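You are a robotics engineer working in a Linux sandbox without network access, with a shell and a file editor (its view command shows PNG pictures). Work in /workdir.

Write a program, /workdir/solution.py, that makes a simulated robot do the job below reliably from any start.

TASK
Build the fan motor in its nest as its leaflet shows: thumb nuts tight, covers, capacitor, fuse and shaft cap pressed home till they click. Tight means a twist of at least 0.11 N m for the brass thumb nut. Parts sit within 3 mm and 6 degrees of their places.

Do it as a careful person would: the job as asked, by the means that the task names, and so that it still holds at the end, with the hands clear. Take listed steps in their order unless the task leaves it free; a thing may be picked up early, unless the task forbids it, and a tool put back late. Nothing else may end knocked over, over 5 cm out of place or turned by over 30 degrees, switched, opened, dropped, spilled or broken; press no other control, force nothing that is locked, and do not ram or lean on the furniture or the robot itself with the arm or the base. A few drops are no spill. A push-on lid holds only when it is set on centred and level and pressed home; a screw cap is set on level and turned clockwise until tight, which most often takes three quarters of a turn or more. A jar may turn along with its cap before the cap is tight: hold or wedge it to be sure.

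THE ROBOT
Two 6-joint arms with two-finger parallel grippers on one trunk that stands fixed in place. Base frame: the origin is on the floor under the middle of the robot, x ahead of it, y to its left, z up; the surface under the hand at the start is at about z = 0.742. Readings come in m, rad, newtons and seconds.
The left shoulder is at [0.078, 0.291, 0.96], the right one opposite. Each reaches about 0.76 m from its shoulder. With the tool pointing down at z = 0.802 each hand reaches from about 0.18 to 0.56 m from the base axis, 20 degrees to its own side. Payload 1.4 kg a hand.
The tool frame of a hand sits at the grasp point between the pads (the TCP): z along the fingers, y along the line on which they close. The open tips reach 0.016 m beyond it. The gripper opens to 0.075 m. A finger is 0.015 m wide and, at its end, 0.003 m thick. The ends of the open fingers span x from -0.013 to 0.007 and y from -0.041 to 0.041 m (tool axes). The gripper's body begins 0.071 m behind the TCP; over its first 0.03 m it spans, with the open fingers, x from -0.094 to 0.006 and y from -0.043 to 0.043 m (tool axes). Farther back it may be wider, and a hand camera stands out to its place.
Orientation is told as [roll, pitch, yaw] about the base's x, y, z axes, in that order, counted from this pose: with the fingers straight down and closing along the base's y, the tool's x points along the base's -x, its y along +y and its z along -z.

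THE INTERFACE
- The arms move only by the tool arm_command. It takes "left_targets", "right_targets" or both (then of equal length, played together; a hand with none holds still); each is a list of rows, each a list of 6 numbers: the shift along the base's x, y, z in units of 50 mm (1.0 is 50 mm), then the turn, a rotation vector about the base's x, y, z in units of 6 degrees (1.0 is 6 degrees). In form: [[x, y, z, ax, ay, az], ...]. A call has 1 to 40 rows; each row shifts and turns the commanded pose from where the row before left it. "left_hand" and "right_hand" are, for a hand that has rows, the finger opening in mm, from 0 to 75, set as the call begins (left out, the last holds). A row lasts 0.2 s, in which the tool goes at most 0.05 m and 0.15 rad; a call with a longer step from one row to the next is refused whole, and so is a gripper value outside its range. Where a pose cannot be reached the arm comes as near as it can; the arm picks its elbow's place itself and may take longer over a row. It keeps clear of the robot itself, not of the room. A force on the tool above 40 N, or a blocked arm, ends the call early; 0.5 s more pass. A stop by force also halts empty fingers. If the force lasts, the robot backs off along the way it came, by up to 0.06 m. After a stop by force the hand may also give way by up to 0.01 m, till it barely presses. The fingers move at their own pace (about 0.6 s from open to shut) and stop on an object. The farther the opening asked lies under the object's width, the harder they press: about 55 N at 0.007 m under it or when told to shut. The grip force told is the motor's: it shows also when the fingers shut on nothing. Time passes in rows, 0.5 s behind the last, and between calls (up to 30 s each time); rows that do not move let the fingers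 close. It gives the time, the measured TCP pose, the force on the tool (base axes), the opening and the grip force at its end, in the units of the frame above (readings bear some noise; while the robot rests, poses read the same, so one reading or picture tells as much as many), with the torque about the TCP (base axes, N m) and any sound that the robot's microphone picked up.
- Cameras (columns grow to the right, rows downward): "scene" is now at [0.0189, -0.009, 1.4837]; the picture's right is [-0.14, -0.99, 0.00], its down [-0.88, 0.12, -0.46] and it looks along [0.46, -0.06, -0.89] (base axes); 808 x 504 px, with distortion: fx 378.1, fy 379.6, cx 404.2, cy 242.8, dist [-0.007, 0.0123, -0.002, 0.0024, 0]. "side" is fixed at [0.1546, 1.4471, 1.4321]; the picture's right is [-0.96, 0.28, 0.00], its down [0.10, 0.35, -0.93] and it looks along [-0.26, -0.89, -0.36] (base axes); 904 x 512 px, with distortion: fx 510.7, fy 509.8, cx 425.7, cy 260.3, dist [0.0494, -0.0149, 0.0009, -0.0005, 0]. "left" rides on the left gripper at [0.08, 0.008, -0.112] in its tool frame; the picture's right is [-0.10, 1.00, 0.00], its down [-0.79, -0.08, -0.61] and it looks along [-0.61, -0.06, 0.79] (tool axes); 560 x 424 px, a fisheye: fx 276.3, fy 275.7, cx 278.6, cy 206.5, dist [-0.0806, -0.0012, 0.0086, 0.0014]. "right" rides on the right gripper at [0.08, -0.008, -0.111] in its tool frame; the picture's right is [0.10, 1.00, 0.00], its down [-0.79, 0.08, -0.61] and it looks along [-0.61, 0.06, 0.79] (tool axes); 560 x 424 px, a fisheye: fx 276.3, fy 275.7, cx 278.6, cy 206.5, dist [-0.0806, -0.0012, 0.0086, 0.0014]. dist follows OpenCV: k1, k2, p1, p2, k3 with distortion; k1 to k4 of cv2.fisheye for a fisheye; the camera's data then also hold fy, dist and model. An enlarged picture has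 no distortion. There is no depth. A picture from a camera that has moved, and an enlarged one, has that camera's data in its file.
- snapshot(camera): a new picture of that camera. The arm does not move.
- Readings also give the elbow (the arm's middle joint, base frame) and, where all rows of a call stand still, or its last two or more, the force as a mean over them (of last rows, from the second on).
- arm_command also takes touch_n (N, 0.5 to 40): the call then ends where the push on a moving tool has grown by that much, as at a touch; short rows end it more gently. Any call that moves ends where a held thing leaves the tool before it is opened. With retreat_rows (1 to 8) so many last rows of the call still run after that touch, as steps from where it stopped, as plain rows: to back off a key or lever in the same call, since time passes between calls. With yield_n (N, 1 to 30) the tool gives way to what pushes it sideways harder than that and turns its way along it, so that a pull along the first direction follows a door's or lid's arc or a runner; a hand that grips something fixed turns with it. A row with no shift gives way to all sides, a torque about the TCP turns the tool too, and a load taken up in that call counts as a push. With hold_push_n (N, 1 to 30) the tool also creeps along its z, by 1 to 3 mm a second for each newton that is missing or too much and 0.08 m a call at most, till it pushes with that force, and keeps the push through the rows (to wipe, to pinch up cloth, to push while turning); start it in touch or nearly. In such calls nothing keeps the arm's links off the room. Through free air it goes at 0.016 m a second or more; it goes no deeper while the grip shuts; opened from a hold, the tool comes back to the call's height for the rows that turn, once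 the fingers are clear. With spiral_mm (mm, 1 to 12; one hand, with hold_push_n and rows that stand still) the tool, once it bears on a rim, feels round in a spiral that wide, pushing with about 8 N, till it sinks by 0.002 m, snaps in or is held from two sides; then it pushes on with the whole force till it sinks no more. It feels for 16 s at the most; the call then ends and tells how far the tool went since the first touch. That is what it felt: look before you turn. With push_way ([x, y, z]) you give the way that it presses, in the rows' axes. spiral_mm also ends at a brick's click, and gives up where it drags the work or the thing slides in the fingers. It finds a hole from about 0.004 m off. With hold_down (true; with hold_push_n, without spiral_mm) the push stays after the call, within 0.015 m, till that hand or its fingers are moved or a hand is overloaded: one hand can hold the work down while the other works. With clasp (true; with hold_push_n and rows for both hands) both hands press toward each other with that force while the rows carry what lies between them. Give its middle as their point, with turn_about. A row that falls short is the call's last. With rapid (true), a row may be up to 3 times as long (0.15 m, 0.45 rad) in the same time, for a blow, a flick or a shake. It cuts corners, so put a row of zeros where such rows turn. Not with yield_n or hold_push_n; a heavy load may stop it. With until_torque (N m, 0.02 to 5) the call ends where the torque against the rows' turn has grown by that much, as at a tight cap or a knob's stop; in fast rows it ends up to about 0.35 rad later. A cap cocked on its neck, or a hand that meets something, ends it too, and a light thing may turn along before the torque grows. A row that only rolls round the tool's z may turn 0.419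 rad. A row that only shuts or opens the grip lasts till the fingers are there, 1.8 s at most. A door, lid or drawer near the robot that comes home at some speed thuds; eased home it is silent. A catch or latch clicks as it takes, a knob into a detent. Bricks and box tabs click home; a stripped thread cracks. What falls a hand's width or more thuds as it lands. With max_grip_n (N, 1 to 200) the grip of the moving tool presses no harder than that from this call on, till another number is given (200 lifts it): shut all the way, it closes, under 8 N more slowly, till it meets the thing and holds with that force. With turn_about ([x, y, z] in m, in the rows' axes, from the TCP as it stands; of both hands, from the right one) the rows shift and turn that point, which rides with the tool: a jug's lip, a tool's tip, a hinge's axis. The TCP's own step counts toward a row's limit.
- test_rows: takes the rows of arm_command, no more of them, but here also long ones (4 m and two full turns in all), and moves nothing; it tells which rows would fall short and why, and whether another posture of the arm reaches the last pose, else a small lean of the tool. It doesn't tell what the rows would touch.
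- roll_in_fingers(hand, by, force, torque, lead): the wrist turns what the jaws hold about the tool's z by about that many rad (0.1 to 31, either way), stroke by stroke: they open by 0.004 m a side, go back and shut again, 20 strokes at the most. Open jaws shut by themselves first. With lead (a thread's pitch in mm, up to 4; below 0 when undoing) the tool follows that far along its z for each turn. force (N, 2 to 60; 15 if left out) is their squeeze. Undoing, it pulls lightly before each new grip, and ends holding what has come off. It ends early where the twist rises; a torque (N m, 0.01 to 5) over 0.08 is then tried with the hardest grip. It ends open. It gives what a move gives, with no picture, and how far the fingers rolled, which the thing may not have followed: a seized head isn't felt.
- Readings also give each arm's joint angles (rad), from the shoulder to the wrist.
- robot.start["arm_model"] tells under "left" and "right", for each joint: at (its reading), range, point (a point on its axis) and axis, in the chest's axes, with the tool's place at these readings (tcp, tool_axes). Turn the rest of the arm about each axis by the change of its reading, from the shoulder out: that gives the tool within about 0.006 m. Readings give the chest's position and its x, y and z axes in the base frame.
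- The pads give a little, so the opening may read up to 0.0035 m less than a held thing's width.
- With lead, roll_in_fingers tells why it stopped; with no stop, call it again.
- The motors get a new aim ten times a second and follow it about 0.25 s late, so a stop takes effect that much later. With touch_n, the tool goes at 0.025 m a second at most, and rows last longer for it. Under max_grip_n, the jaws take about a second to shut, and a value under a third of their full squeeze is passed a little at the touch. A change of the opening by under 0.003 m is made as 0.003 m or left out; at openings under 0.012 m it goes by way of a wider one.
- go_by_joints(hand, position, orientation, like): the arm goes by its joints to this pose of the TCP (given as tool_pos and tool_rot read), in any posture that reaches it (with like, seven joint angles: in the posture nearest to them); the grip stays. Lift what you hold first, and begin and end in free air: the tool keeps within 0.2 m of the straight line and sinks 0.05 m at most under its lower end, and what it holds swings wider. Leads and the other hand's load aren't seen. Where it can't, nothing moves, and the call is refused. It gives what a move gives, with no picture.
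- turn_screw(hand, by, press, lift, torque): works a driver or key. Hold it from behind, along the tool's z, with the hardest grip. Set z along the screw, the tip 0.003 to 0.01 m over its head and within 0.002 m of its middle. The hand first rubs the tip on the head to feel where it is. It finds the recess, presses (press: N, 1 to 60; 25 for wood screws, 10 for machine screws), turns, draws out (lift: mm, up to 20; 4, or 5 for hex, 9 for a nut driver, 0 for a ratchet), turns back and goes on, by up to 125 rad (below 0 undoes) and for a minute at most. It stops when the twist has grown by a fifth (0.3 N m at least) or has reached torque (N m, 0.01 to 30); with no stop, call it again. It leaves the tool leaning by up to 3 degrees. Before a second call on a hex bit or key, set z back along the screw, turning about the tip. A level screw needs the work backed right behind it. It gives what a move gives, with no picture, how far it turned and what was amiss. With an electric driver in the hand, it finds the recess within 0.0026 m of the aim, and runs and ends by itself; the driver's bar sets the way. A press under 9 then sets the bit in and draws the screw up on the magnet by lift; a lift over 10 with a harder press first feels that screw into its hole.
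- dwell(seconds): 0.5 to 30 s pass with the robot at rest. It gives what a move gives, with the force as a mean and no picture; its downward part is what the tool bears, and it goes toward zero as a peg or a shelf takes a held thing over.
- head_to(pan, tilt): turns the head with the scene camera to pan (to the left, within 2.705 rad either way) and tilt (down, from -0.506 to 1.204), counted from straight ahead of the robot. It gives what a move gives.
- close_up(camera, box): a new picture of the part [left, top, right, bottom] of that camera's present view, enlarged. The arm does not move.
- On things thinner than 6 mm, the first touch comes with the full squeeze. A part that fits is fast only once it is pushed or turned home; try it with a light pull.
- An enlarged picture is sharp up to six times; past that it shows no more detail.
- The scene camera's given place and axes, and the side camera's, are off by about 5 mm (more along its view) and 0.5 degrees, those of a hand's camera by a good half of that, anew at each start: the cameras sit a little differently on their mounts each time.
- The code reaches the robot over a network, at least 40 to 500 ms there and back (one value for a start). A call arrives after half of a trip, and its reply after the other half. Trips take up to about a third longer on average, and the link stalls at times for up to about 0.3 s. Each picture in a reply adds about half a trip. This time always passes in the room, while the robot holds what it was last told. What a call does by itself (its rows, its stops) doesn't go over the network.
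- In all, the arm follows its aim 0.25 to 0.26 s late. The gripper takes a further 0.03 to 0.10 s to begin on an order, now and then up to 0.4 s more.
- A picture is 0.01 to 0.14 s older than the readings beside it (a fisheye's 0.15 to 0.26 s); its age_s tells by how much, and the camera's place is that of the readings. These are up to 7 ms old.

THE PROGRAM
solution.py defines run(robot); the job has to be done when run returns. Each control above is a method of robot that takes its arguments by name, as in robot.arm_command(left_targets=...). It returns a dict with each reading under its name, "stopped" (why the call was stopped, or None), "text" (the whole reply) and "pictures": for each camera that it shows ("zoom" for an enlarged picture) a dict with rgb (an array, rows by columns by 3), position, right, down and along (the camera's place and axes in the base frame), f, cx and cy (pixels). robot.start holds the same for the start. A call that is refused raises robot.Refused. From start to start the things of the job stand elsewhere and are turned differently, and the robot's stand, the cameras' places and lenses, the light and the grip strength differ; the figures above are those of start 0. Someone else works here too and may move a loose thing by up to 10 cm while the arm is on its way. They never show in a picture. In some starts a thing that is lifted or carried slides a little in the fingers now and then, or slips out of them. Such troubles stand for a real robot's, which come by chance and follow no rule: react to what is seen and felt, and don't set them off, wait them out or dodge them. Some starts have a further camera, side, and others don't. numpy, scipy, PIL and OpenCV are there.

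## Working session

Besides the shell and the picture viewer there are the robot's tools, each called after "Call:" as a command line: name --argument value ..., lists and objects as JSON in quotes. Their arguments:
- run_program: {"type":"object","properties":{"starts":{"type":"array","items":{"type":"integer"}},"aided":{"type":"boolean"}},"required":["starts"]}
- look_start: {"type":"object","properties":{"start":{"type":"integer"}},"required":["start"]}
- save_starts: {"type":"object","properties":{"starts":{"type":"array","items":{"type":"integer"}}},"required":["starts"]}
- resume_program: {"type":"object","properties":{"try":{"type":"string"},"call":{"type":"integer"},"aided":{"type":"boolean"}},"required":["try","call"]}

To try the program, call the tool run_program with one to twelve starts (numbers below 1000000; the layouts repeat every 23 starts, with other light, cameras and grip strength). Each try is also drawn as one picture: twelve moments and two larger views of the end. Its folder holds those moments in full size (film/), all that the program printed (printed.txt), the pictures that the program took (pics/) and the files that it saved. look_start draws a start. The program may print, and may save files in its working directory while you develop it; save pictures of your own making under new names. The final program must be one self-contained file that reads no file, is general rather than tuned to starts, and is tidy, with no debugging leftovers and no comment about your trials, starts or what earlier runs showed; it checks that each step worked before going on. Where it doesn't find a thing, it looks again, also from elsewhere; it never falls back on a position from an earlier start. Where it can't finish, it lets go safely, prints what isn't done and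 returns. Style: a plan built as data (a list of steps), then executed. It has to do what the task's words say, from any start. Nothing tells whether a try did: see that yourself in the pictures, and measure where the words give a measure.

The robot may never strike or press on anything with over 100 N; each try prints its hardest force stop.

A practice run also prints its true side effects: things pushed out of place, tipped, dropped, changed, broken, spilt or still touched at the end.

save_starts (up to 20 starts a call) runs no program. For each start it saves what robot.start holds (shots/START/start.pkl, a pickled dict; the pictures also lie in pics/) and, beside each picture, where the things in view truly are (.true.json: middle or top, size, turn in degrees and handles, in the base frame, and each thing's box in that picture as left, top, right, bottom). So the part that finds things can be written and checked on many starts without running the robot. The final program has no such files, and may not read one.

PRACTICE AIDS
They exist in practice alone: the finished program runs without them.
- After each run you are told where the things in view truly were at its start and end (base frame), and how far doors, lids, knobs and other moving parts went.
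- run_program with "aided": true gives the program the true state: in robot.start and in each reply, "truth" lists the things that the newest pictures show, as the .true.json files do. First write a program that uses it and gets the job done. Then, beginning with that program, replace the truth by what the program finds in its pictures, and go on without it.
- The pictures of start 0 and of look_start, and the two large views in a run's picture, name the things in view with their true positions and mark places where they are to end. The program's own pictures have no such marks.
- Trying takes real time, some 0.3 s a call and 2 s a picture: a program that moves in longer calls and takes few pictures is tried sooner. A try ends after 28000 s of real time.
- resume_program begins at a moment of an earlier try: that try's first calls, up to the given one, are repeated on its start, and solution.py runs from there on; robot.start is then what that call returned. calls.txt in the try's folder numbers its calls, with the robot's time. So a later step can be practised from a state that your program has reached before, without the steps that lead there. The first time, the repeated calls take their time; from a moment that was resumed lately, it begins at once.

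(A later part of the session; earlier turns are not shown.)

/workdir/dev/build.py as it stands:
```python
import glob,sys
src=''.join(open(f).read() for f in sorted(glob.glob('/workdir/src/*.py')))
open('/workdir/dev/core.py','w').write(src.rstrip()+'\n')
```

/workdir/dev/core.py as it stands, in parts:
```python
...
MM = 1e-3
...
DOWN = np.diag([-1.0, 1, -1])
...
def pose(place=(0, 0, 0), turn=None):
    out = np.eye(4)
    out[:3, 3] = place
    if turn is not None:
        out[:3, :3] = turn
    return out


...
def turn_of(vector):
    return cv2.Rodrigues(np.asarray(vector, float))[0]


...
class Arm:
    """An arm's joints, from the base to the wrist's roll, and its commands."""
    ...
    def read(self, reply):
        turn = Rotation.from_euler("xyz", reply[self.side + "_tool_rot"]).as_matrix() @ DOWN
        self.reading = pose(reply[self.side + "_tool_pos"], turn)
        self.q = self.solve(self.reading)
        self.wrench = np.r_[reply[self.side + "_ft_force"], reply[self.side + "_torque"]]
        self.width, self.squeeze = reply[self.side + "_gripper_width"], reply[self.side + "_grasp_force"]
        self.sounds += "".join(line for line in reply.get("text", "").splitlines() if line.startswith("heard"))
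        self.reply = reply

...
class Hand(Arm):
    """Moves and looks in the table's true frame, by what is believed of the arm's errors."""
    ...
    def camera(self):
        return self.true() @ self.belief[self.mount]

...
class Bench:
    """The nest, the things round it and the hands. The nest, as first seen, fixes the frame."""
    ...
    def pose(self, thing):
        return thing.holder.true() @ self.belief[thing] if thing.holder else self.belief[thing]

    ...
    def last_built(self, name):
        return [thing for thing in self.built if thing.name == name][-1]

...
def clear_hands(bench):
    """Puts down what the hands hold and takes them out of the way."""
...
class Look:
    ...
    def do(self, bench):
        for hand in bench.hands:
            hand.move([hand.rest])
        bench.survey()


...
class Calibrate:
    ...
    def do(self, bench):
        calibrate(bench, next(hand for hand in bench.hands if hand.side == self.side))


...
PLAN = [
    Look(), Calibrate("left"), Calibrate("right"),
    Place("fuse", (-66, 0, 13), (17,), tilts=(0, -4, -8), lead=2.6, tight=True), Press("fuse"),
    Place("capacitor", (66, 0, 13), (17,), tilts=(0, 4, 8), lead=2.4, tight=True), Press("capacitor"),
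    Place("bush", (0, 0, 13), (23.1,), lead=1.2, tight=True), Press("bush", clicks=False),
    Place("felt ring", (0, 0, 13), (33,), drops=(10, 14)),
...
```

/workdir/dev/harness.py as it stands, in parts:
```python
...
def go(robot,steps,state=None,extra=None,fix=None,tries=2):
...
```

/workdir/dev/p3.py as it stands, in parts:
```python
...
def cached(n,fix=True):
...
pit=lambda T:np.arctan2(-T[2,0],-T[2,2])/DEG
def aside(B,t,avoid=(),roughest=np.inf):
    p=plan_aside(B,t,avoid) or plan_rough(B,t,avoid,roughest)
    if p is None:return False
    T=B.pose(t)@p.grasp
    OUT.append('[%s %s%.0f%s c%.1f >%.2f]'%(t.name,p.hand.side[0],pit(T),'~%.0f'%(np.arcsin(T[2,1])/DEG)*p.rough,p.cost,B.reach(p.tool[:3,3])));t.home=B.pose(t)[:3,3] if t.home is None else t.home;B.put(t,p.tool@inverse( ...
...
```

```bash
cd /workdir; cat src/60_planner.py
```

```text
# ---------------------------------------------------------------- choosing grasps

SNUG = 0.7 * MM
AMPLE = np.array([0, 0, 0, 8 * MM])
ROOMS = (8, AMPLE), (24, AMPLE), (24, AMPLE / 3)


@dataclass
class Grasps:
    """Tool poses in a thing's frame. Those of one family hold it alike, by its symmetry."""
    tools: np.ndarray
    family: np.ndarray
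    width: np.ndarray
    cost: np.ndarray
    rough: bool = False     # whether the hand may be rolled, and come nearer to its limits


@functools.lru_cache(None)
def grasps_of(kind):
    rows = []
    for step, lean, (rank, hold) in itertools.product(range(24), range(-33, 34), enumerate(kind.holds)):
        if kind.jaws[0] != kind.jaws[1] and step % 6:
            continue
        turn = spin(1, -lean * 4 * DEG) @ DOWN
        tips = (FINGERTIPS - PAD) @ turn.T
        beyond = max(0, (tips[:, 0] * np.sign(lean)).max() - kind.bulk.half[step // 6 % 2] + 2.5 * MM)
        place = np.array([-np.sign(lean) * beyond, 0, hold * MM - tips[:, 2].min()]) - turn @ PAD
        family = (step % (24 // kind.turns if kind.turns else 1) * 67 + lean + 33) * len(kind.holds) + rank
        rows.append((pose(turn=spin(2, step * 15 * DEG)) @ pose(place, turn), family,
                     kind.jaws[1 - step // 6 % 2] * MM, 0.4 * rank))
    if kind.lies:
        lying = kind.resting(np.zeros(3), 0, LYING)
        for k, (yaw, lean) in enumerate(itertools.product((90, 270), range(-42, 55, 8))):
            tool, width = reaching_down(kind, lying, yaw, lean, 0)
            rows.append((tool, family + 1 + k, width, 0.5))
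    return Grasps(*(np.array(column) for column in zip(*rows)))


def reaching_down(kind, T, yaw, lean, roll):
    """A tool pose in a resting thing's frame that has its bulk between the fingertips, and the width there."""
    turn = spin(2, yaw * DEG) @ spin(1, -lean * DEG) @ DOWN @ spin(2, roll * DEG)
    width = np.ptp(carry(T, kind.bulk.corners) @ turn[:, 1])
    middle = carry(T, kind.bulk.middle)
    floor = middle[2] + 7 * MM if kind is KINDS["rotor"] else TABLE_Z + 2.5 * MM
    rise = floor - ((FINGERTIPS - PAD) @ turn[2]).min() + abs(turn[2, 1]) * (width / 2 + 5 * MM) - middle[2]
    slope = unit(UP - turn[:, 1] * turn[2, 1])
    return inverse(T) @ pose(middle + slope * rise / slope[2] - turn @ PAD, turn), width


@functools.lru_cache(None)
def rough_grasps(kind, attitude):
    """Grasps from any side, also askew, that are good enough to shift a small thing."""
    T, rows = kind.resting(np.zeros(3), 0, attitude), []
    rolls = (0, 8, -8, 16, -16, 25, -25, 35, -35)
    for yaw, lean, roll, short in (*itertools.product(range(0, 360, 15), range(-42, 63, 4), rolls, [0]),
                                   *itertools.product(range(0, 360, 6), range(46, 67, 2), rolls, [4])):
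        tool, width = reaching_down(kind, T, yaw, lean, roll)
        askew = abs(np.sin(2 * yaw * DEG)) * (attitude == LYING)
        rows.append((tool @ pose(-UP * short * MM), len(rows), width, 12 * abs((T @ tool)[2, 1]) + 2 * askew + 0.6 * short))
    return Grasps(*(np.array(column) for column in zip(*rows)), rough=True)


class Station:
    """A resting pose of a thing, and for one hand the cost of each grasp there.

    The costs are first those of reach and posture; room for the hand is checked only when asked.
    """

    def __init__(self, hand, kind, T, grasps, rise, spare, obstacles, cost=0.0):
        self.hand, self.kind, self.pose, self.grasps = hand, kind, T, grasps
        self.rise, self.spare, self.obstacles = rise, spare, obstacles
        tools = T @ grasps.tools
        rolls = grasps.rough or kind is KINDS["rotor"] and abs(T[2, 2]) < 0.7
        flattest = 0.05 if grasps.rough or kind is KINDS["rotor"] else -0.15
        self.index = np.nonzero((tools[:, 2, 2] < flattest) & (tools[:, 2, 0] < 0.72 + 0.1 * grasps.rough)
                                & (np.abs(tools[:, 2, 1]) < 0.2 + rolls))[0]
        self.tools = tools[self.index]
        lean = np.arccos(np.clip(-self.tools[:, 2, :3] @ spin(1, 12 * DEG)[:, 2], -1, 1))
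        lowest = (self.tools[:, 2, :3] @ np.vstack([s.corners for s in gripper(0.02)]).T).min(1) + self.tools[:, 2, 3]
        ends = np.array([self.tools, pose(UP * rise) @ self.tools])
        joints = hand.joints(ends)
        self.cost = ((cost + grasps.cost)[self.index] + (lean / (35 * DEG)) ** 2 + 0.1 * (joints[0, :, 4:] ** 2).sum(1)
                     + 2 * np.clip(1 - hand.slack(joints).min(0) / 0.35, 0, 1) ** 2)
        self.cost[~hand.reaches(ends, 0.03 if grasps.rough else 0.06).all(0) | (lowest < TABLE_Z)] = np.inf
        self.checked = np.zeros(len(self.index), bool)
        self.tally()

    def tally(self):
        self.best = np.full(self.grasps.family.max() + 1, np.inf)
        np.minimum.at(self.best, self.grasps.family[self.index], self.cost)

    def choice(self, family):
        return np.argmin(np.where(self.grasps.family[self.index] == family, self.cost, np.inf))

    def opening(self, k):
        return min(0.075, self.grasps.width[self.index[k]] + self.spare)

    def check(self, k, least=SNUG):
        """Adds the cost of a tight spot to a grasp; tells whether that had been done before."""
        if self.checked[k]:
            return True
        own = carry(self.pose, self.kind.skin)
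        obstacles = np.r_[self.obstacles, np.c_[own, np.zeros(len(own))]]
        gap = 0.01
        for rise in (0, self.rise):
            if gap > least:
                gap = min(gap, clearance(gripper(self.opening(k)), moved(self.tools[k], UP * rise), obstacles, 0.006))
        self.cost[k] += np.inf if gap <= least else (3 * max(0, 1 - gap / 0.004) ** 2
                                                     + 3 * (1 - clearance(HAND_BODY, self.tools[k], obstacles, 0.015) / 0.015) ** 2)
        self.checked[k] = True
        self.tally()
        return False


@dataclass
class Carry:
    """One hand takes a thing by a grasp and sets it down, in the end with the tool at `tool`."""
    hand: Hand
    grasp: np.ndarray
    width: float
    opening: float
    goal: np.ndarray
    tool: np.ndarray
    final: bool
    cost: float
    rough: bool = False


def cheapest_carry(starts, goals, stops=(), most=1):
    """The first carry of the cheapest way from a start to a goal, in up to `most` carries by way of stops.

    Starts, goals and stops are lists of places, each a list of one Station for each hand.
    """
    places = [*starts, *stops, *goals]
    is_stop = np.array([0] * len(starts) + [1] * len(stops) + [0] * len(goals), bool)
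    table = np.array([np.concatenate([station.best for station in place]) for place in places])
    families = len(places[0][0].best)
    while True:
        reached = np.r_[np.zeros(len(starts)), np.full(len(places) - len(starts), np.inf)]
        trail, ends = [], []
        for _ in range(most):
            taken = reached[:, None] + table
            source = taken.argmin(0)
            set_down = taken.min(0) + table + 2.5
            trail.append((source, set_down.argmin(1)))
            ends.append(set_down.min(1)[-len(goals):])
            reached = np.where(is_stop, set_down.min(1), np.inf)
        count, goal = np.unravel_index(np.argmin(ends), np.shape(ends))
        cost = ends[count][goal]
        if not np.isfinite(cost):
            return None
        place, settled = len(places) - len(goals) + goal, True
        for source, column in trail[count::-1]:
            hand, family = divmod(column[place], families)
            pair = []
            for index in (place, source[column[place]]):
                station = places[index][hand]
                pair.append((station, station.choice(family)))
                settled &= station.check(pair[-1][1])
                table[index, hand * families:(hand + 1) * families] = station.best
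            place = index
        if settled:
            (to, j), (start, i) = pair
            return Carry(start.hand, start.grasps.tools[start.index[i]], start.grasps.width[start.index[i]],
                         start.opening(i), to.pose, to.tools[j], count == 0, cost)


def easiest(stations, least=SNUG):
    """The station and the number of the cheapest grasp for which there is room, or None."""
    while stations:
        best = min(stations, key=lambda station: station.best.min())
        if not np.isfinite(best.best.min()):
            break
        k = best.cost.argmin()
        if best.check(k, least):
            return best, k
    return None


def stations_at(bench, thing, obstacles, T, rise, spare, cost=0.0, rough=False):
    grasps = rough_grasps(thing.kind, thing.kind.attitude(T)) if rough else grasps_of(thing.kind)
    return [Station(hand, thing.kind, T, grasps, rise, spare, obstacles, cost) for hand in bench.hands]


def starts_of(bench, thing, obstacles, rough=False):
    """The places for taking a thing from where it is, with the fingers wide open or less so."""
    kind, T = thing.kind, bench.pose(thing)
    if kind.reversible and T[2, 2] < 0:
        T = bench.belief.values[thing] = T @ pose(UP * kind.height, spin(0, np.pi))
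    if abs(T[2, 2]) < 0.7:
        roll = np.arctan2(-T[2, 1], -T[2, 0])
        period = 2 * np.pi / (kind.turns or 360)
        T = bench.belief.values[thing] = T @ pose(turn=spin(2, roll - wrap(roll, period)))
    return [stations_at(bench, thing, obstacles, T, 0.035, spare, cost, rough) for spare, cost in ((14 * MM, 0), (8 * MM, 1))]


def ends_of(bench, thing, obstacles, goals):
    """The places for letting a thing go at its goals. Of one that was lying, the camera should see more than an end."""
    blind = 5 * thing.kind.lies * (np.abs(grasps_of(thing.kind).tools[:, 2, :3] @ SIGHT) > np.cos(20 * DEG))
    return [stations_at(bench, thing, obstacles, goal, rise, 7 * MM, cost + blind) for goal, rise, cost in goals]


def stops_of(bench, thing, obstacles, avoid=()):
    """Yields sets of places for setting a thing down on the mat: a few with ample room first, then more and tighter ones."""
    for count, keep in ROOMS:
        if rests := resting_places(bench, thing, bench.pose(thing)[2, 2] < 0.7, avoid, count):
            yield [stations_at(bench, thing, obstacles + keep, T, 0.035, 14 * MM) for T in rests]


def first(plans):
    return next(filter(None, plans), None)


def free_spots(bench, thing, count, avoid):
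    """Roomy places on the mat, well apart and off some points, to set a thing down."""
    others = np.r_[bench.obstacles([thing])[::3, :3], np.reshape(avoid, (-1, 3)), np.reshape(bench.shunned, (-1, 3))]
    spots, room = bench.free[:, :3], bench.free[:, 3]
    room = np.minimum(room, cKDTree(others[:, :2]).query(spots[:, :2])[0])
    merit = np.minimum(room, 0.07) - 0.15 * np.abs(bench.reach(spots) - 0.38)
    away = np.linalg.norm(spots - bench.pose(bench.nest)[:3, 3], axis=1)
    merit[(room < thing.kind.radius * 0.8 + 0.015) | (away > 0.36)] = -np.inf
    chosen = []
    while len(chosen) < count and np.isfinite(merit.max()):
        chosen.append(spots[merit.argmax()])
        merit[np.linalg.norm(spots - chosen[-1], axis=1) < (0.07 if count <= 8 else 0.04)] = -np.inf
    return chosen


def resting_places(bench, thing, lying, avoid=(), count=8):
    """Poses on the mat in which a thing can be set down; lying ones too if asked."""
    kind, places = thing.kind, []
    for spot in free_spots(bench, thing, count, avoid):
        if kind is not KINDS["rotor"]:
            yaws = np.arange(0, 2 * np.pi / kind.turns, 15 * DEG) if kind.turns > 1 else [heading(bench.pose(thing)[:3, 0])]
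            places += [kind.resting(spot, yaw, STANDING) for yaw in yaws]
        if lying:
            places += [kind.resting(spot, yaw, LYING) for yaw in np.arange(0, 2 * np.pi, 20 * DEG)]
    return places


def plan_carry(bench, thing, goals):
    """How to begin bringing a thing to one of its goals: poses, each with the way down to it and a cost."""
    obstacles = bench.obstacles([thing])
    starts = starts_of(bench, thing, obstacles)
    ends = ends_of(bench, thing, obstacles, goals)
    if not (easiest(sum(starts, [])) and easiest(sum(ends, []))):
        return None
    direct = cheapest_carry(starts, ends)
    if direct and direct.cost < 6:
        return direct
    return first(cheapest_carry(starts, ends, stops, 4) for stops in stops_of(bench, thing, obstacles)) or direct


def plan_aside(bench, thing, avoid=()):
    """How to bring a thing to a roomy place on the mat."""
    obstacles = bench.obstacles([thing])
    starts = starts_of(bench, thing, obstacles)
    return easiest(sum(starts, [])) and first(cheapest_carry(starts, stops) for stops in stops_of(bench, thing, obstacles, avoid))


def plan_rough(bench, thing, avoid, most):
    """How to bring a small thing to a roomy place on the mat by a grasp from any side."""
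    obstacles, T = bench.obstacles([thing]), bench.pose(thing)
    found = thing.kind.radius < 0.03 and easiest(sum(starts_of(bench, thing, obstacles, True), []))
    if found and found[0].cost[found[1]] < most:
        start, i = found
        grasp, width = start.grasps.tools[start.index[i]], start.grasps.width[start.index[i]]
        middle, only = carry(T, thing.kind.middle), Grasps(grasp[None], np.zeros(1, int), np.full(1, width), np.zeros(1), True)
        for count, keep in ROOMS:
            rests = [motion(np.r_[(spot - middle)[:2], 0, UP * yaw], middle) @ start.pose
                     for spot in free_spots(bench, thing, 2 * count, avoid) for yaw in np.radians(np.arange(-120, 121, 10))]
            if found := easiest([Station(start.hand, thing.kind, rest, only, 0.035, 8 * MM, obstacles + keep, 30 * bench.reach(rest[:3, 3]))
                                 for rest in rests]):
                return Carry(start.hand, grasp, width, start.opening(i), found[0].pose, found[0].tools[0], True, start.cost[i], True)
    return None


def hindrances(bench, thing, places, movable):
    """Those of some things that keep the hand from a thing's places, and points where the hand wants to be."""
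    hemmed, alone = (easiest(sum(places(bench.obstacles(but)), [])) for but in ([thing], [thing, *movable]))
    if not alone or hemmed and hemmed[0].cost[hemmed[1]] < alone[0].cost[alone[1]] + 3:
        return [], ()
    station, k = alone
    solids, tool = gripper(station.opening(k)), station.tools[k]
    return ([one for one in movable if any(clearance(solids, moved(tool, UP * rise), bench.cloud(one), 0.01) <= SNUG for rise in (0, station.rise))],
            np.vstack([carry(tool, solid.corners) for solid in solids]))


def grounded(thing, tool, held):
    """A tool pose, raised or lowered till the thing that it holds is on the table, or else the hand nearly."""
    hand = np.vstack([solid.corners for solid in gripper(thing.holder.width)])
    return moved(tool, UP * (TABLE_Z - min(carry(tool @ held, thing.kind.corners)[:, 2].min(), carry(tool, hand)[:, 2].min() - MM / 2)))


def plan_held(bench, thing, goals=()):
    """Where a thing can go as it now sits in the fingers: to one of its goals, or else onto the mat."""
    hand, kind, obstacles = thing.holder, thing.kind, bench.obstacles()
    count = kind.turns or 24
    tools = np.array([pose(turn=spin(2, 2 * np.pi * k / count)) for k in range(count)]) @ inverse(bench.belief[thing])
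    grasps = Grasps(tools, np.zeros(count, int), np.full(count, hand.width + MM), np.zeros(count), True)
    mat = ((rest, 0.035, 3.0 * (rest[2, 2] < 0.7)) for rest in resting_places(bench, thing, True))
    anyhow = ((grounded(thing, pose(spot, spin(2, heading(spot - hand.base)) @ spin(1, -pitch) @ DOWN), bench.belief[thing])
               @ bench.belief[thing], 0.035, 0) for spot in free_spots(bench, thing, 12, ()) for pitch in (0, 0.35, 0.7))
    for places, final in ((goals, True), (mat, False), (anyhow, False)):
        if found := easiest([Station(hand, kind, T, grasps, rise, 6 * MM, obstacles + AMPLE * (not final), cost) for T, rise, cost in places], -1.5 * MM):
            station, k = found
            return Carry(hand, tools[0], grasps.width[0], station.opening(k), station.tools[k] @ bench.belief[thing],
                         station.tools[k], final, station.cost[k])
    raise Trouble(f"there is no place to put the {thing.name}")
```

```bash
cd /workdir; python dev/build.py; cat dev/p1.py | head -40; cat dev/mock0.py | head -50; cat src/20_models.py
```

```text
from c2 import *
import time,os
NAMES=['fuse','capacitor','bush','felt ring','black cover','spacer','stator','rotor','spacer','shield','nut','nut','nut','nut','bush','felt ring','blue cover','shaft cap']
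class Fake:
    def __init__(s,n):
        s.start=pickle.load(open(f'/workdir/shots/{n}/start.pkl','rb'));s.k=-1
        d=glob.glob(f'/workdir/runs/009_start{n}/data.pkl')+glob.glob(f'/workdir/runs/031_start{n+23}/data.pkl')
        s.tiles=pickle.load(open(d[0],'rb'))['tiles'] if d else [loadpic(f) for f in sorted(glob.glob(f'/workdir/runs/004_start{n}/pics/*zoom.png'))]
    def close_up(s,camera,box): s.k+=1;return {'pictures':{'zoom':s.tiles[s.k%4]}}
def bench(n):
    B=Bench(Fake(n),NAMES);B.survey();return B
if __name__=='__main__':
  ims=[]
  for n in map(int,sys.argv[1:]):
    t0=time.time();B=bench(n);TR=truth(n);out=[];V=B.overview().view
    for t in B.things[1:]:
        if t.lost:out.append(t.name+' LOST');continue
        c=carry(B.pose(t),t.kind.middle);d=[np.linalg.norm(c-x['centre']) for x in TR if NM.get(x['name'],x['name'])==t.name]
        if d and min(d)>.02:out.append(t.name+' off %.0f'%(min(d)*1e3))
        if (B.pose(t)[2,2]<.5) and not t.kind.lies:out.append(t.name+' lying')
    print(n,out,len(B.clutter),'%.1fs'%(time.time()-t0))
    bs=B.bodies(B.present());im=draw(V,bs,(),1,gap=4)
    for P,c in((carry(B.leaflet,LEAFLET_FACE[::7]),(0,0,255)),(B.clutter[:len(B.clutter)//2]*[1,1,0]+[0,0,.742],(255,0,0))):
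        for u in V.project(P):cv2.circle(im,tuple(u.astype(int)),1,c,-1)
    for t in B.present():
        if t.kind.marks:cv2.circle(im,tuple(V.project(carry(B.pose(t),UP*t.kind.height*1.2)).astype(int)),4,(0,255,255),-1)
    for p in free_spots(B,B.things[1],8):cv2.circle(im,tuple(V.project(p).astype(int)),8,(255,255,0),2)
    ims.append(crop(V,im,bs,1,pad=70,size=640))
  sheet(ims[:4],2,'/workdir/pics/a.png')
import sys,os;sys.path.insert(0,'/workdir/dev')
from c1 import *
import runpy
class Mock:
    class Refused(Exception):pass
    def __init__(s,n):
        s.start=pickle.load(open(f'/workdir/shots/{n}/start.pkl','rb'));s.A={h:Arm(s,h) for h in('left','right')};s.cmd={h:a.reading for h,a in s.A.items()};s.n=0;s.rows=0;s.k=0;s.minz=9
        s.tiles=[loadpic(f) for f in sorted(glob.glob(f'/workdir/runs/004_start{n}/pics/*zoom.png'))]
    def rep(s):
        r=dict(s.start);s.n+=1
        for h,T in s.cmd.items():
            r[h+'_tool_pos']=list(T[:3,3]);r[h+'_tool_rot']=list(Rotation.from_matrix(T[:3,:3]@np.diag([-1.,1,-1])).as_euler('xyz'))
        return r
    def close_up(s,camera,box):
        s.k+=camera=='scene';return dict(s.rep(),pictures={'zoom':s.tiles[s.k%4]})
    def arm_command(s,**k):
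        for h,a in s.A.items():
            for row in k.get(h+'_targets',[]):
                row=np.array(row);s.rows+=1
                assert np.linalg.norm(row[:3])<=1 and np.linalg.norm(row[3:])*np.radians(6)<=.15,('long',row)
                T=s.cmd[h];s.cmd[h]=T=pose(T[:3,3]+row[:3]*.05,turn_of(row[3:]*np.radians(6))@T[:3,:3]);s.minz=min(s.minz,T[2,3])
                if a.slack(a.solve(T))<0:print('limit',h,a.solve(T))
        return s.rep()
os.makedirs('/tmp/mock',exist_ok=True);os.chdir('/tmp/mock')
for n in sys.argv[1:]:
    m=Mock(int(n));runpy.run_path('/workdir/solution.py')['run'](m);print('ok',n,m.n,'calls',m.rows,'rows',m.minz)


# ---------------------------------------------------------------- the things of the job

STANDING, LYING, UPSIDE_DOWN, ON_EDGE = range(4)
ATTITUDES = np.eye(3), spin(1, np.pi / 2), spin(0, np.pi), spin(0, np.pi / 2)


@dataclass
class Mark:
    """Pairs of close places on a face (mm), some of which differ in brightness by over `level` if its sign is 1, and none if it is -1."""
    pairs: np.ndarray
    normal: np.ndarray
    sign: int
    level: float


@dataclass(eq=False)
class Kind:
    """A sort of thing. Its z is up when it is built in, from its foot; sizes are in mm."""
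    solids: list
    colours: tuple          # dark and bright end of each of its colours, in balanced light
    holds: tuple = ()       # how far down, as heights over its foot, the fingertips may reach; the best first
    jaws: tuple = (0, 0)    # its width there along x and y
    turns: int = 0          # how many turns about z leave it the same; 0 if it is round
    reversible: bool = False
    stands: bool = True     # whether it is likely to be found standing
    lies: bool = False
    marks: tuple = ()       # what tells its ends apart
    squash: float = 99.0    # how far under its width the fingers are sent
    thumb: tuple = ()       # the opening with which the fingertips press on it, and at what height
    weight: float = 0.0     # N

    def __post_init__(self):
        self.corners = np.vstack([solid.corners for solid in self.solids])
        self.height = self.corners[:, 2].max()
        self.middle = UP * self.height / 2
        self.radius = np.linalg.norm(self.corners - self.middle, axis=1).max()
        self.skin = np.vstack([solid.skin() for solid in self.solids if np.ptp(solid.z) > MM])
        self.bulk = max(self.solids, key=lambda solid: solid.half.prod())
        self.square = abs(self.height / 2 - self.bulk.half[1]) < 2 * MM
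        self.attitudes = [STANDING, LYING] + [UPSIDE_DOWN] * (not self.reversible and not self.marks) + [ON_EDGE] * (self.turns == 2 and not self.square)

    def attitude(self, T):
        """How it rests at a pose, as far as its outline shows."""
        if abs(T[2, 2]) > 0.7 or abs(T[2, 1]) > 0.7 and self.turns == 2 and self.square:
            return UPSIDE_DOWN if T[2, 2] < 0 and UPSIDE_DOWN in self.attitudes else STANDING
        return ON_EDGE if abs(T[2, 1]) > 0.7 and ON_EDGE in self.attitudes else LYING

    def turned_over(self, T, angle=np.pi):
        return T @ motion(np.r_[0, 0, 0, angle, 0, 0], self.middle)

    def resting(self, place, yaw, attitude):
        """Its pose on the table with its bulk over a place; if it lies, with its top toward `yaw`."""
        turn = spin(2, yaw) @ ATTITUDES[attitude]
        height = -((self.corners - self.bulk.middle) @ turn[2]).min()
        return pose(np.r_[place[:2], TABLE_Z + height] - turn @ self.bulk.middle, turn)


def four(x, y):
    return [(x, y), (-x, y), (-x, -y), (x, -y)]


def label(x, y, z, *bands):
    """Marks for a box: large print on its top, bands with and without print on its broad faces, and none elsewhere."""
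    def patch(normal, sign, xs, ys, zs, lag=(0, 0.6, 0)):
        grid = np.array(list(itertools.product(xs, ys, zs)))
        return Mark(np.array([grid - lag, grid + lag]), np.array(normal), sign, 0.08)

    across, deep = np.linspace(-0.65 * y, 0.65 * y, 21), np.linspace(-0.3 * x, 0.3 * x, 6)
    return (patch(UP, 1, deep, across, [z]), patch(-UP, -1, deep, across, [0]),
            *(patch((0, side, 0), -1, deep, [side * y], np.linspace(0.2 * z, 0.8 * z, 21), (0, 0, 0.6)) for side in (1, -1)),
            *(patch((side, 0, 0), sign, [side * x], across, np.linspace(low, high, 6)) for side in (1, -1) for sign, low, high in bands))


def mouth(radius, height):
    """Marks for a cap: the edge of a hole in its foot and a groove round its top, and neither at the other end."""
    ring = spin(2, np.arange(48) * np.pi / 24)[:, :, 0]
    ends = [Mark(np.array([ring * 3, ring * 5.3]) + UP * z, -sign * UP, sign, 0.3) for z, sign in ((0, 1), (height, -1))]
    return (*ends, *(Mark(np.array([[radius * way + UP * (z + up + lag) for way in arc for up in np.linspace(-0.7, 0.7, 8)] for lag in (-0.3, 0.3)]),
                          arc[3], sign, 0.025) for arc in np.split(ring, 8) for z, sign in ((height - 2.1, 1), (2.1, -1))))


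def cover(colour):
    return Kind([Prism(21, (0, 20.5), bore=19, bevel=0.4, shows="tbs"),
                 Prism(21, (20.5, 22.5), bore=5.1, bevel=0.4, mouth=0.8, shows="tT"),
                 Prism(11.4, (22, 25), bore=8.7, bevel=0.4, mouth=0.8, shows="tT")],
                (colour,), holds=(10, 14, 17), jaws=(42, 42), thumb=(31, 22.5))


POSTS = four(31.5, 31.5)
MAT = (77, 94, 76)
GREEN = ((48, 59, 47), (92, 112, 91))
BROWN = ((66, 48, 40), (128, 94, 78))
WOOD = ((105, 70, 38), (200, 146, 92))
STEEL = ((115, 110, 102), (215, 210, 204))
PAPER = ((160, 152, 132), (240, 232, 210))
BLACK = ((20, 21, 19), (82, 78, 75))

NEST = Kind([Prism((92.5, 52.4), (0, 9.6), 0.3), Prism((79.9, 39.8), (9.6, 13), 8, shows="t"),
             Prism(10.6, (12.6, 23.1), bore=8.55, bevel=0.4, mouth=0.8, shows="tsT"),
             Prism((12.4, 22.5), (13, 17), 0.3, bore=(9.5, 19.6), at=(66, 0), shows="tbTBo"),
             Prism((10.45, 14.5), (13, 17), 0.3, bore=(7.55, 11.6), at=(-66, 0), shows="tbTBo"),
             *(Prism(6, (13, 49.85), at=at) for at in POSTS),
             *(Prism(2.32, (49.8, 88), at=at, shows="s") for at in POSTS),
             *(Prism(2.5, (88, 100), at=at, bevel=0.8, shows="tso") for at in POSTS),
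             *(Prism(2.8, (12.4, 15.1), at=at, shows="t") for at in four(86.2, 46.2)),
             *(Prism((16.8, 6.4), (9.6, 12.4), 0.3, at=at, shows="") for at in four(75.7, 46.2)),
             *(Prism((6.2, 10.7), (9.6, 12.4), 0.3, at=at, shows="") for at in four(86.3, 29.1))],
            (WOOD, STEEL), turns=1)

KINDS = {
    "stator": Kind([Prism(40, (12, 30), 8.2, bore=23.5), Prism(34.8, (0, 12), bore=26, shows=""),
                    Prism(34.8, (30, 41.5), bore=26, bevel=3, shows="to"),
                    *(Prism(3, (29.9, 30), at=at, shows="t") for at in POSTS)],
                   (((100, 50, 20), (215, 125, 62)), BLACK), holds=(32,), jaws=(69.6, 69.6), turns=4, weight=5.6),
    "shield": Kind([Prism(40, (15.8, 18.8), 8.2, bore=4.8, shows="tb"),
                    Prism(10.55, (18.4, 28.7), bore=8.55, bevel=0.4, mouth=0.8, shows="tsT"),
                    *(Prism(6, (0, 15.8), at=at, bore=2.9, shows="bs") for at in POSTS),
                    *(Prism(2.85, (18.7, 18.8), at=at, shows="t") for at in POSTS),
                    *(Prism(5.2, (18.7, 18.8), at=at, shows="t") for at in ((29, 0), (0, 29), (-29, 0), (0, -29)))],
                   (STEEL,), holds=(20.3,), jaws=(21.1, 21.1), turns=4, weight=0.7),
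    "rotor": Kind([Prism(4, (0, 33.3), bevel=1.2, shows="bs"), Prism(22.5, (33.3, 55.6), bevel=1.55),
                   Prism(4, (54.4, 135), bevel=1.2, shows="ts")],
                  (STEEL,), holds=(68, 90, 112, 14), jaws=(8, 8), lies=True, weight=2.6),
    "blue cover": cover(((25, 42, 62), (88, 118, 168))),
    "black cover": cover(BLACK),
    "felt ring": Kind([Prism(18, (0, 16), bore=11.2, bevel=0.3)], (((115, 106, 82), (228, 210, 168)),),
                      holds=(8, 11), jaws=(36, 36), reversible=True, squash=3.5),
    "capacitor": Kind([Prism((9, 19), (0, 30), 0.9, bevel=0.9)], (BLACK, ((70, 66, 62), (118, 110, 102))), holds=(12,), jaws=(18, 38), turns=2, thumb=(0, 30),
                      stands=False, lies=True, marks=label(9, 19, 30, (1, 19, 25), (-1, 2.5, 6))),
    "fuse": Kind([Prism((7, 11), (0, 24), 0.6, bevel=0.6)], (((125, 120, 108), (240, 232, 218)),),
                 holds=(9,), jaws=(14, 22), turns=2, thumb=(0, 24), stands=False, lies=True, marks=label(7, 11, 24, (1, 15.5, 19.5), (-1, 13.1, 13.9), (-1, 2.5, 5.5))),
    "shaft cap": Kind([Prism(7.2, (0, 21.5), bevel=0.5, shows="tbso")], (((112, 88, 14), (232, 190, 54)),),
                      holds=(6,), jaws=(14.4, 14.4), thumb=(0, 21.5), stands=False, lies=True, marks=mouth(7.2, 21.5)),
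    "spacer": Kind([Prism(8, (0, 12), bore=4.5, bevel=0.4, mouth=0.8, shows="tbsT")], (((55, 16, 12), (175, 76, 65)),),
                   holds=(3.5, 5.5), jaws=(16, 16), reversible=True),
    "nut": Kind([Prism(8.7, (3.7, 14), bore=2.9, mouth=0.8, shows="tbT"), Prism(8.97, (4.5, 13.2), bore=8, shows="s"),
                 Prism(6.4, (0, 3.7), bore=2.9, shows="bs")],
                (((52, 43, 12), (235, 200, 95)),), holds=(4,), jaws=(18, 18)),
    "bush": Kind([Prism(8, (0, 20), bore=4.5, bevel=0.4, mouth=0.8, shows="tbsT")], (((42, 27, 8), (215, 158, 90)),),
                 holds=(12,), jaws=(16, 16), thumb=(10, 20), reversible=True),
    "stand": Kind([Prism(33.4, (0, 7.8), bevel=0.5), Prism(26.1, (7.8, 44.8), bore=4.8, bevel=0.5, shows="tsT")],
                  (WOOD,), holds=(28, 35), jaws=(52.2, 52.2), turns=1, weight=0.7),
}

LEAFLET = Hull([(x, y, z) for x in (-215, 215) for y, z in ((0, 0), (160, 260), (165, 0))])
LEAFLET_FACE = np.array([(x, 0.615 * z, z) for x in np.arange(-0.215, 0.22, 0.012) for z in np.arange(0, 0.265, 0.012)])
SHELF = Hull(list(itertools.product((-110, 168), (-435, 435), (800, 863))))
SHELF_EDGE = np.array([(x, y, z) for y in np.arange(-0.435, 0.44, 0.015) for x, z in (
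    *((0.168, z) for z in np.linspace(0.8, 0.863, 5)), *((x, 0.863) for x in np.arange(0.033, 0.16, 0.015)))])

FINGER = [(6.5, 0, 16), (-5.5, 0, 16), (6.5, 3, 16), (-5.5, 3, 16), (-19, 0, 0), (-19, 7, 0), (7, 7, 0), (7, 0, -70),
          (7, 29, -70), (7, 27, -48), (-64, 0, -42), (-64, 26, -42), (-90, 0, -65), (-90, 29, -65)]
FINGERTIPS = np.array([(6.5, 0, 16), (-5.5, 0, 16)]) * MM
PAD = np.array([-1, 0, 10]) * MM
SIGHT = np.array([-0.55, 0, 0.83])
OPEN_FINGERS = [Wire([(x, side * (37.5 + y), z) for x, y, z in line]) for side in (1, -1) for line in (
    [(6.3, 0, 15.6), (-4.5, 0, 15.5), (-12.2, 0, 7.5), (-18.9, 0, -0.6), (-31.8, 0, -20.7), (-45, 0, -40.8)],
    [(7.8, 1.8, 13.6), (7.8, 3, 7.6), (7.9, 4.2, -0.4)])]
HAND_BODY = [Hull(list(itertools.product(*box))) for box in (
    ((-95, 8), (-46, 46), (-64, -102)), ((-80, -8), (-36, 36), (-100, -270)),
    ((0, 80), (-14, 14), (-117, -131)))]
HAND_BODY.append(Hull(np.array(list(itertools.product((-12, 12), (-20, 20), (-12, 12)))) @ spin(1, 38 * DEG) + (87, 0, -121.5)))


@functools.lru_cache(None)
def fingers(opening_mm):
    return [Hull([(x, side * (y + opening_mm / 2), z) for x, y, z in FINGER]) for side in (1, -1)]


def gripper(opening):
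    return fingers(round(opening / MM)) + HAND_BODY
```

```bash
cd /workdir; cat > dev/dry.py <<'E'
# kinematic dry run of the whole plan, to catch Python errors:  python dry.py LAYOUT
import sys,types,traceback
from p1 import *
import p3,core
from core import *
G=types.SimpleNamespace(w=0,n=0,rows=0)
class Mock:
    class Refused(Exception):pass
    def __init__(s,B): s.start=B.robot.start;s.cmd={h.side:h.reading for h in B.hands};s.open={'left':.075,'right':.075};s.t=0
    def rep(s):
        r=dict(s.start,stopped=None,text='',time_s=s.t);G.n+=1
        for h,T in s.cmd.items():
            r[h+'_tool_pos']=list(T[:3,3]);r[h+'_tool_rot']=list(Rotation.from_matrix(T[:3,:3]@DOWN).as_euler('xyz'));r[h+'_gripper_width']=max(s.open[h],G.w)
        return r
    def arm_command(s,**k):
        for h in s.cmd:
            if h+'_hand' in k:s.open[h]=k[h+'_hand']*MM
            for row in k.get(h+'_targets',[]):
                row=np.array(row);G.rows+=1;s.t+=.2
                assert np.linalg.norm(row[:3])<=1 and np.linalg.norm(row[3:])*np.radians(6)<=.15,('long',row)
                T=s.cmd[h];s.cmd[h]=pose(T[:3,3]+row[:3]*.05,turn_of(row[3:]*np.radians(6))@T[:3,:3])
        s.t+=.7;return s.rep()
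Hand.DRAG=Hand.DRAG*1e-3;Hand.drag=lambda s,q:np.full(6,1e-4);Hand.carrying=lambda s,q:0
_f=Arm.forcing;Arm.forcing=lambda s,q,f,p,t=(0,0,0):_f(s,q,f,p,t)*1e-3
Hand.picture=lambda s,*a:types.SimpleNamespace(eye=s.camera()[:3,3],right_way_round=lambda k,T,o,sure:(T,sure+2))
Bench.study=lambda *a,**k:.8;Bench.survey=lambda s:None;Bench.aim_camera=lambda s,h:True
_t=core.take
def take(B,t,p):G.w=p.width-MM;return _t(B,t,p)
core.take=take
_l=core.let_go
def let_go(*a,**k):G.w=0;return _l(*a,**k)
core.let_go=let_go
_n=core.turn_nut
def turn_nut(h,st,se,sw,an):
    G.w=.017;_n(h,st,se,sw,sw);G.w=0;t=B.last_built('nut');B.belief.values[t]=pose(se,B.pose(t)[:3,:3]);return .2
core.turn_nut=turn_nut
core.put_aside=p3.put_aside
for n in map(int,sys.argv[1:]):
    B=p3.cached(n);M=B.robot=Mock(B)
    for h in B.hands:h.robot=M
    out=[]
    for k,st in enumerate(PLAN):
        t0=M.t;c0=time.process_time()
        try:st.do(B)
        except Trouble as e:print(k,st,'TROUBLE',e);break
        out.append('%d:%.0f/%.0f'%(k,M.t-t0,time.process_time()-c0))
    clear_hands(B);print(n,' '.join(out),'total %.0f'%M.t,G.n)
E
cd dev; (time python dry.py 0) 2>&1 | tail -12 & (time python dry.py 7) 2>&1 | tail -12; wait
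```

```text
3 set the fuse in TROUBLE the fuse does not go in
7 0:6/0 1:26/0 2:33/0 total 206 52

real	0m3.464s
user	0m3.174s
sys	0m0.117s
The fuse is seen to be down, but no click was heard.
The capacitor is seen to be down, but no click was heard.
The black cover is seen to be down, but no click was heard.
The blue cover is seen to be down, but no click was heard.
The shaft cap is seen to be down, but no click was heard.
0 0:7/0 1:25/0 2:32/0 3:179/53 4:85/0 5:100/20 6:85/0 7:55/1 8:0/0 9:44/3 10:43/8 11:86/0 12:47/1 13:0/2 14:48/1 15:45/0 16:45/0 17:51/1 18:45/1 19:55/1 20:40/0 21:63/1 22:45/0 23:72/1 24:45/0 25:65/1 26:60/0 27:0/0 28:51/0 29:63/1 30:85/0 31:105/2 32:85/0 33:0/0 total 1861 693

real	1m39.427s
user	1m38.121s
sys	0m0.502s
```

```bash
cd /workdir/dev; sed -i 's/^core.put_aside=p3.put_aside/core.put_aside=p3.put_aside;_i=Fitting.inside;Fitting.inside=lambda *a:_i(*a) or True/' dry.py; sed -i "s/^def aside(B,t,avoid=(),roughest=np.inf):/put_aside=core.put_aside\ndef aside(B,t,avoid=(),roughest=np.inf):/" p3.py; (python dry.py 7 2>&1 | grep -v "no click" | tail -12) & (python dry.py 19 2>&1 | grep -v "no click"| tail -12); wait
```

```text
  File "/workdir/dev/core.py", line 2317, in do
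    thing, plan = fetch(bench, self.part, self.goals(bench))
                  ~~~~~^^^^^^^^^^^^^^^^^^^^^^^^^^^^^^^^^^^^^
  File "/workdir/dev/core.py", line 1996, in fetch
    thing = seek(bench, name)
  File "/workdir/dev/core.py", line 1983, in seek
    for found in bench.search(Survey(hand.picture(place[None], 0.14)), [(gripper(hand.width)[:3], hand.true())]):
                              ~~~~~~^^^^^^^^^^^^^^^^^^^^^^^^^^^^^^^^^
  File "/workdir/dev/core.py", line 744, in __init__
    gains = white_balance(view.rgb)
                          ^^^^^^^^
AttributeError: 'types.SimpleNamespace' object has no attribute 'rgb'
  File "/workdir/dev/core.py", line 2317, in do
    thing, plan = fetch(bench, self.part, self.goals(bench))
                  ~~~~~^^^^^^^^^^^^^^^^^^^^^^^^^^^^^^^^^^^^^
  File "/workdir/dev/core.py", line 1990, in fetch
    thing = seek(bench, name)
  File "/workdir/dev/core.py", line 1983, in seek
    for found in bench.search(Survey(hand.picture(place[None], 0.14)), [(gripper(hand.width)[:3], hand.true())]):
                              ~~~~~~^^^^^^^^^^^^^^^^^^^^^^^^^^^^^^^^^
  File "/workdir/dev/core.py", line 744, in __init__
    gains = white_balance(view.rgb)
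                          ^^^^^^^^
AttributeError: 'types.SimpleNamespace' object has no attribute 'rgb'
```

```bash
cd /workdir/dev; sed -i 's/Bench.survey=lambda s:None/Bench.survey=lambda s:[setattr(t,"lost",False) for t in s.things]/' dry.py; (python dry.py 7 2>&1 | grep -v "no click" | tail -12) & (python dry.py 19 2>&1 | grep -v "no click"| tail -12); wait
```

```text
19 0:5/0 1:26/0 2:32/0 3:169/4 4:85/0 5:121/3 6:85/0 7:55/0 8:0/0 9:44/2 10:45/5 11:86/0 12:43/1 13:0/1 14:41/0 15:44/0 16:45/0 17:44/0 18:39/0 19:49/0 20:40/0 21:55/0 22:46/0 23:72/1 24:47/0 25:57/0 26:60/0 27:0/0 28:43/0 29:53/0 30:85/0 31:85/1 32:85/0 33:0/0 total 1791 684
7 0:6/0 1:26/0 2:33/0 3:95/2 4:85/0 5:87/1 6:85/0 7:55/0 8:0/0 9:41/1 10:51/4 11:85/0 12:44/1 13:79/9 14:41/0 15:89/6 16:55/0 17:53/0 18:50/0 19:43/0 20:39/0 21:55/0 22:38/0 23:62/0 24:45/0 25:58/0 26:60/0 27:0/0 28:43/0 29:52/0 30:85/0 31:83/2 32:85/0 33:0/0 total 1813 684
```

```bash
cd /workdir; cat > solution.py <<'E'
import sys;sys.path.insert(0,'/workdir/dev')
from harness import *
def run(robot): go(robot, range(len(PLAN)), tries=3)
E
cat dev/s.sh dev/l.sh dev/e.sh
```

```text
#!/bin/bash
# s.sh RUN : one line per step
python3 - "$@" <<'P'
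import sys,glob,re
for d in sorted(sum((glob.glob(f'/workdir/runs/{a}*') for a in sys.argv[1:]),[])):
    print('#',d.split('/')[-1]);out=[]
    for l in open(d+'/log.txt'):
        m=re.match(r'(\d+) (\d+)s +(.*)',l)
        if not m:
            if 'Error' in l and out:out[-1]+=' '+l.strip()[:100]
            continue
        n,t,x=m.groups()
        if x.startswith('==== STEP'):
            w=x.split();out.append(f"{w[2]}@{n} {w[5] if w[3]=='set' else w[3]}")
        elif not out:continue
        elif x.startswith('PLAN'):
            p=re.search(r'(left|right) pitch (\S+) final (\w)',x);out[-1]+=' '+(p[1][0]+p[2]+('' if p[3]=='T' else '*') if p else 'NONE') if 'open' not in x or 'held' not in x else ''
        elif 'enter.rub' in x:out[-1]+='r'
        elif 'enter.glide' in x:out[-1]+='^'
        elif x.startswith('TWIST'):w=x.split();out[-1]+=f' tw{w[1]}/{w[3]}'
        elif x.startswith('OTHERWISE'):out[-1]+=f' OTHERWISE@{n}'
        elif 'thumb.rub' in x:out[-1]+=' THUMB'
        elif x.startswith('STOPPED'):out[-1]+='T' if 'torque' in x else f' [{n} stop '+x.split('): ')[-1][:22]+']'
        elif x.startswith('TEXT heard'):out[-1]+=' ('+x[12:30].strip()+')'
        elif x.startswith('PRINT'):out[-1]+=f' !{n} '+x[6:70].replace('Trouble: ','')
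        elif x.startswith('SURVEY'):out[-1]+=' '+x[7:]
    print('; '.join(re.sub(r's{4,}',lambda m:f's{len(m[0])}',o) for o in out if not re.fullmatch(r'\S+ press',o)),'| end',n,t+'s')
P
#!/bin/bash
# l.sh RUN from to [grep -v pattern]
awk -v a=$2 -v b=$3 '$1+0>=a && $1+0<=b && $1~/^[0-9]+$/' /workdir/runs/$1*/log.txt | grep -Ev "${4:-zzzz}" | sed -E 's/^([0-9]+) [0-9]+s +/\1 /; s/ +/ /g; s/\[ /[/g; s/ \]/]/g; s/-0\. /0 /g; s/-0\.\]/0]/g; s/\. / /g; s/\.\]/]/g' | cut -c1-150
#!/bin/bash
# e.sh RUN from to name : compact trace of sightings and pushes
awk -v a=$2 -v b=$3 '$1+0>=a && $1+0<=b && $1~/^[0-9]+$/' /workdir/runs/$1*/log.txt | grep -E "see $4|press.push|STOP|PRINT|heard|marks|PLAN" | sed -E 's/ +/ /g; s/\[ /[/g; s/ \]/]/g' | awk '/ see /{match($0,/at \[[^]]*\] tilt \[[^]]*\]/); a=substr($0,RSTART+3,RLENGTH-3); match($0,/sup [0-9.]*/); printf "%s%s %s %s | ", $1, ($0~/ NO /?"NO":""), substr($0,RSTART+5,3), a; next} /press.push/{match($0,/(at|tcp) \[[^]]*\]/); a=substr($0,RSTART+3,RLENGTH-3); match($0,/F \[[^]]*\]/); printf "P%s %s | ", a, substr($0,RSTART+2,RLENGTH-2); next}{$2="";print substr($0,1,110)}' | sed -E 's/ tilt//g; s/\. / /g; s/\.\]/]/g; s/-0 /0 /g'
```

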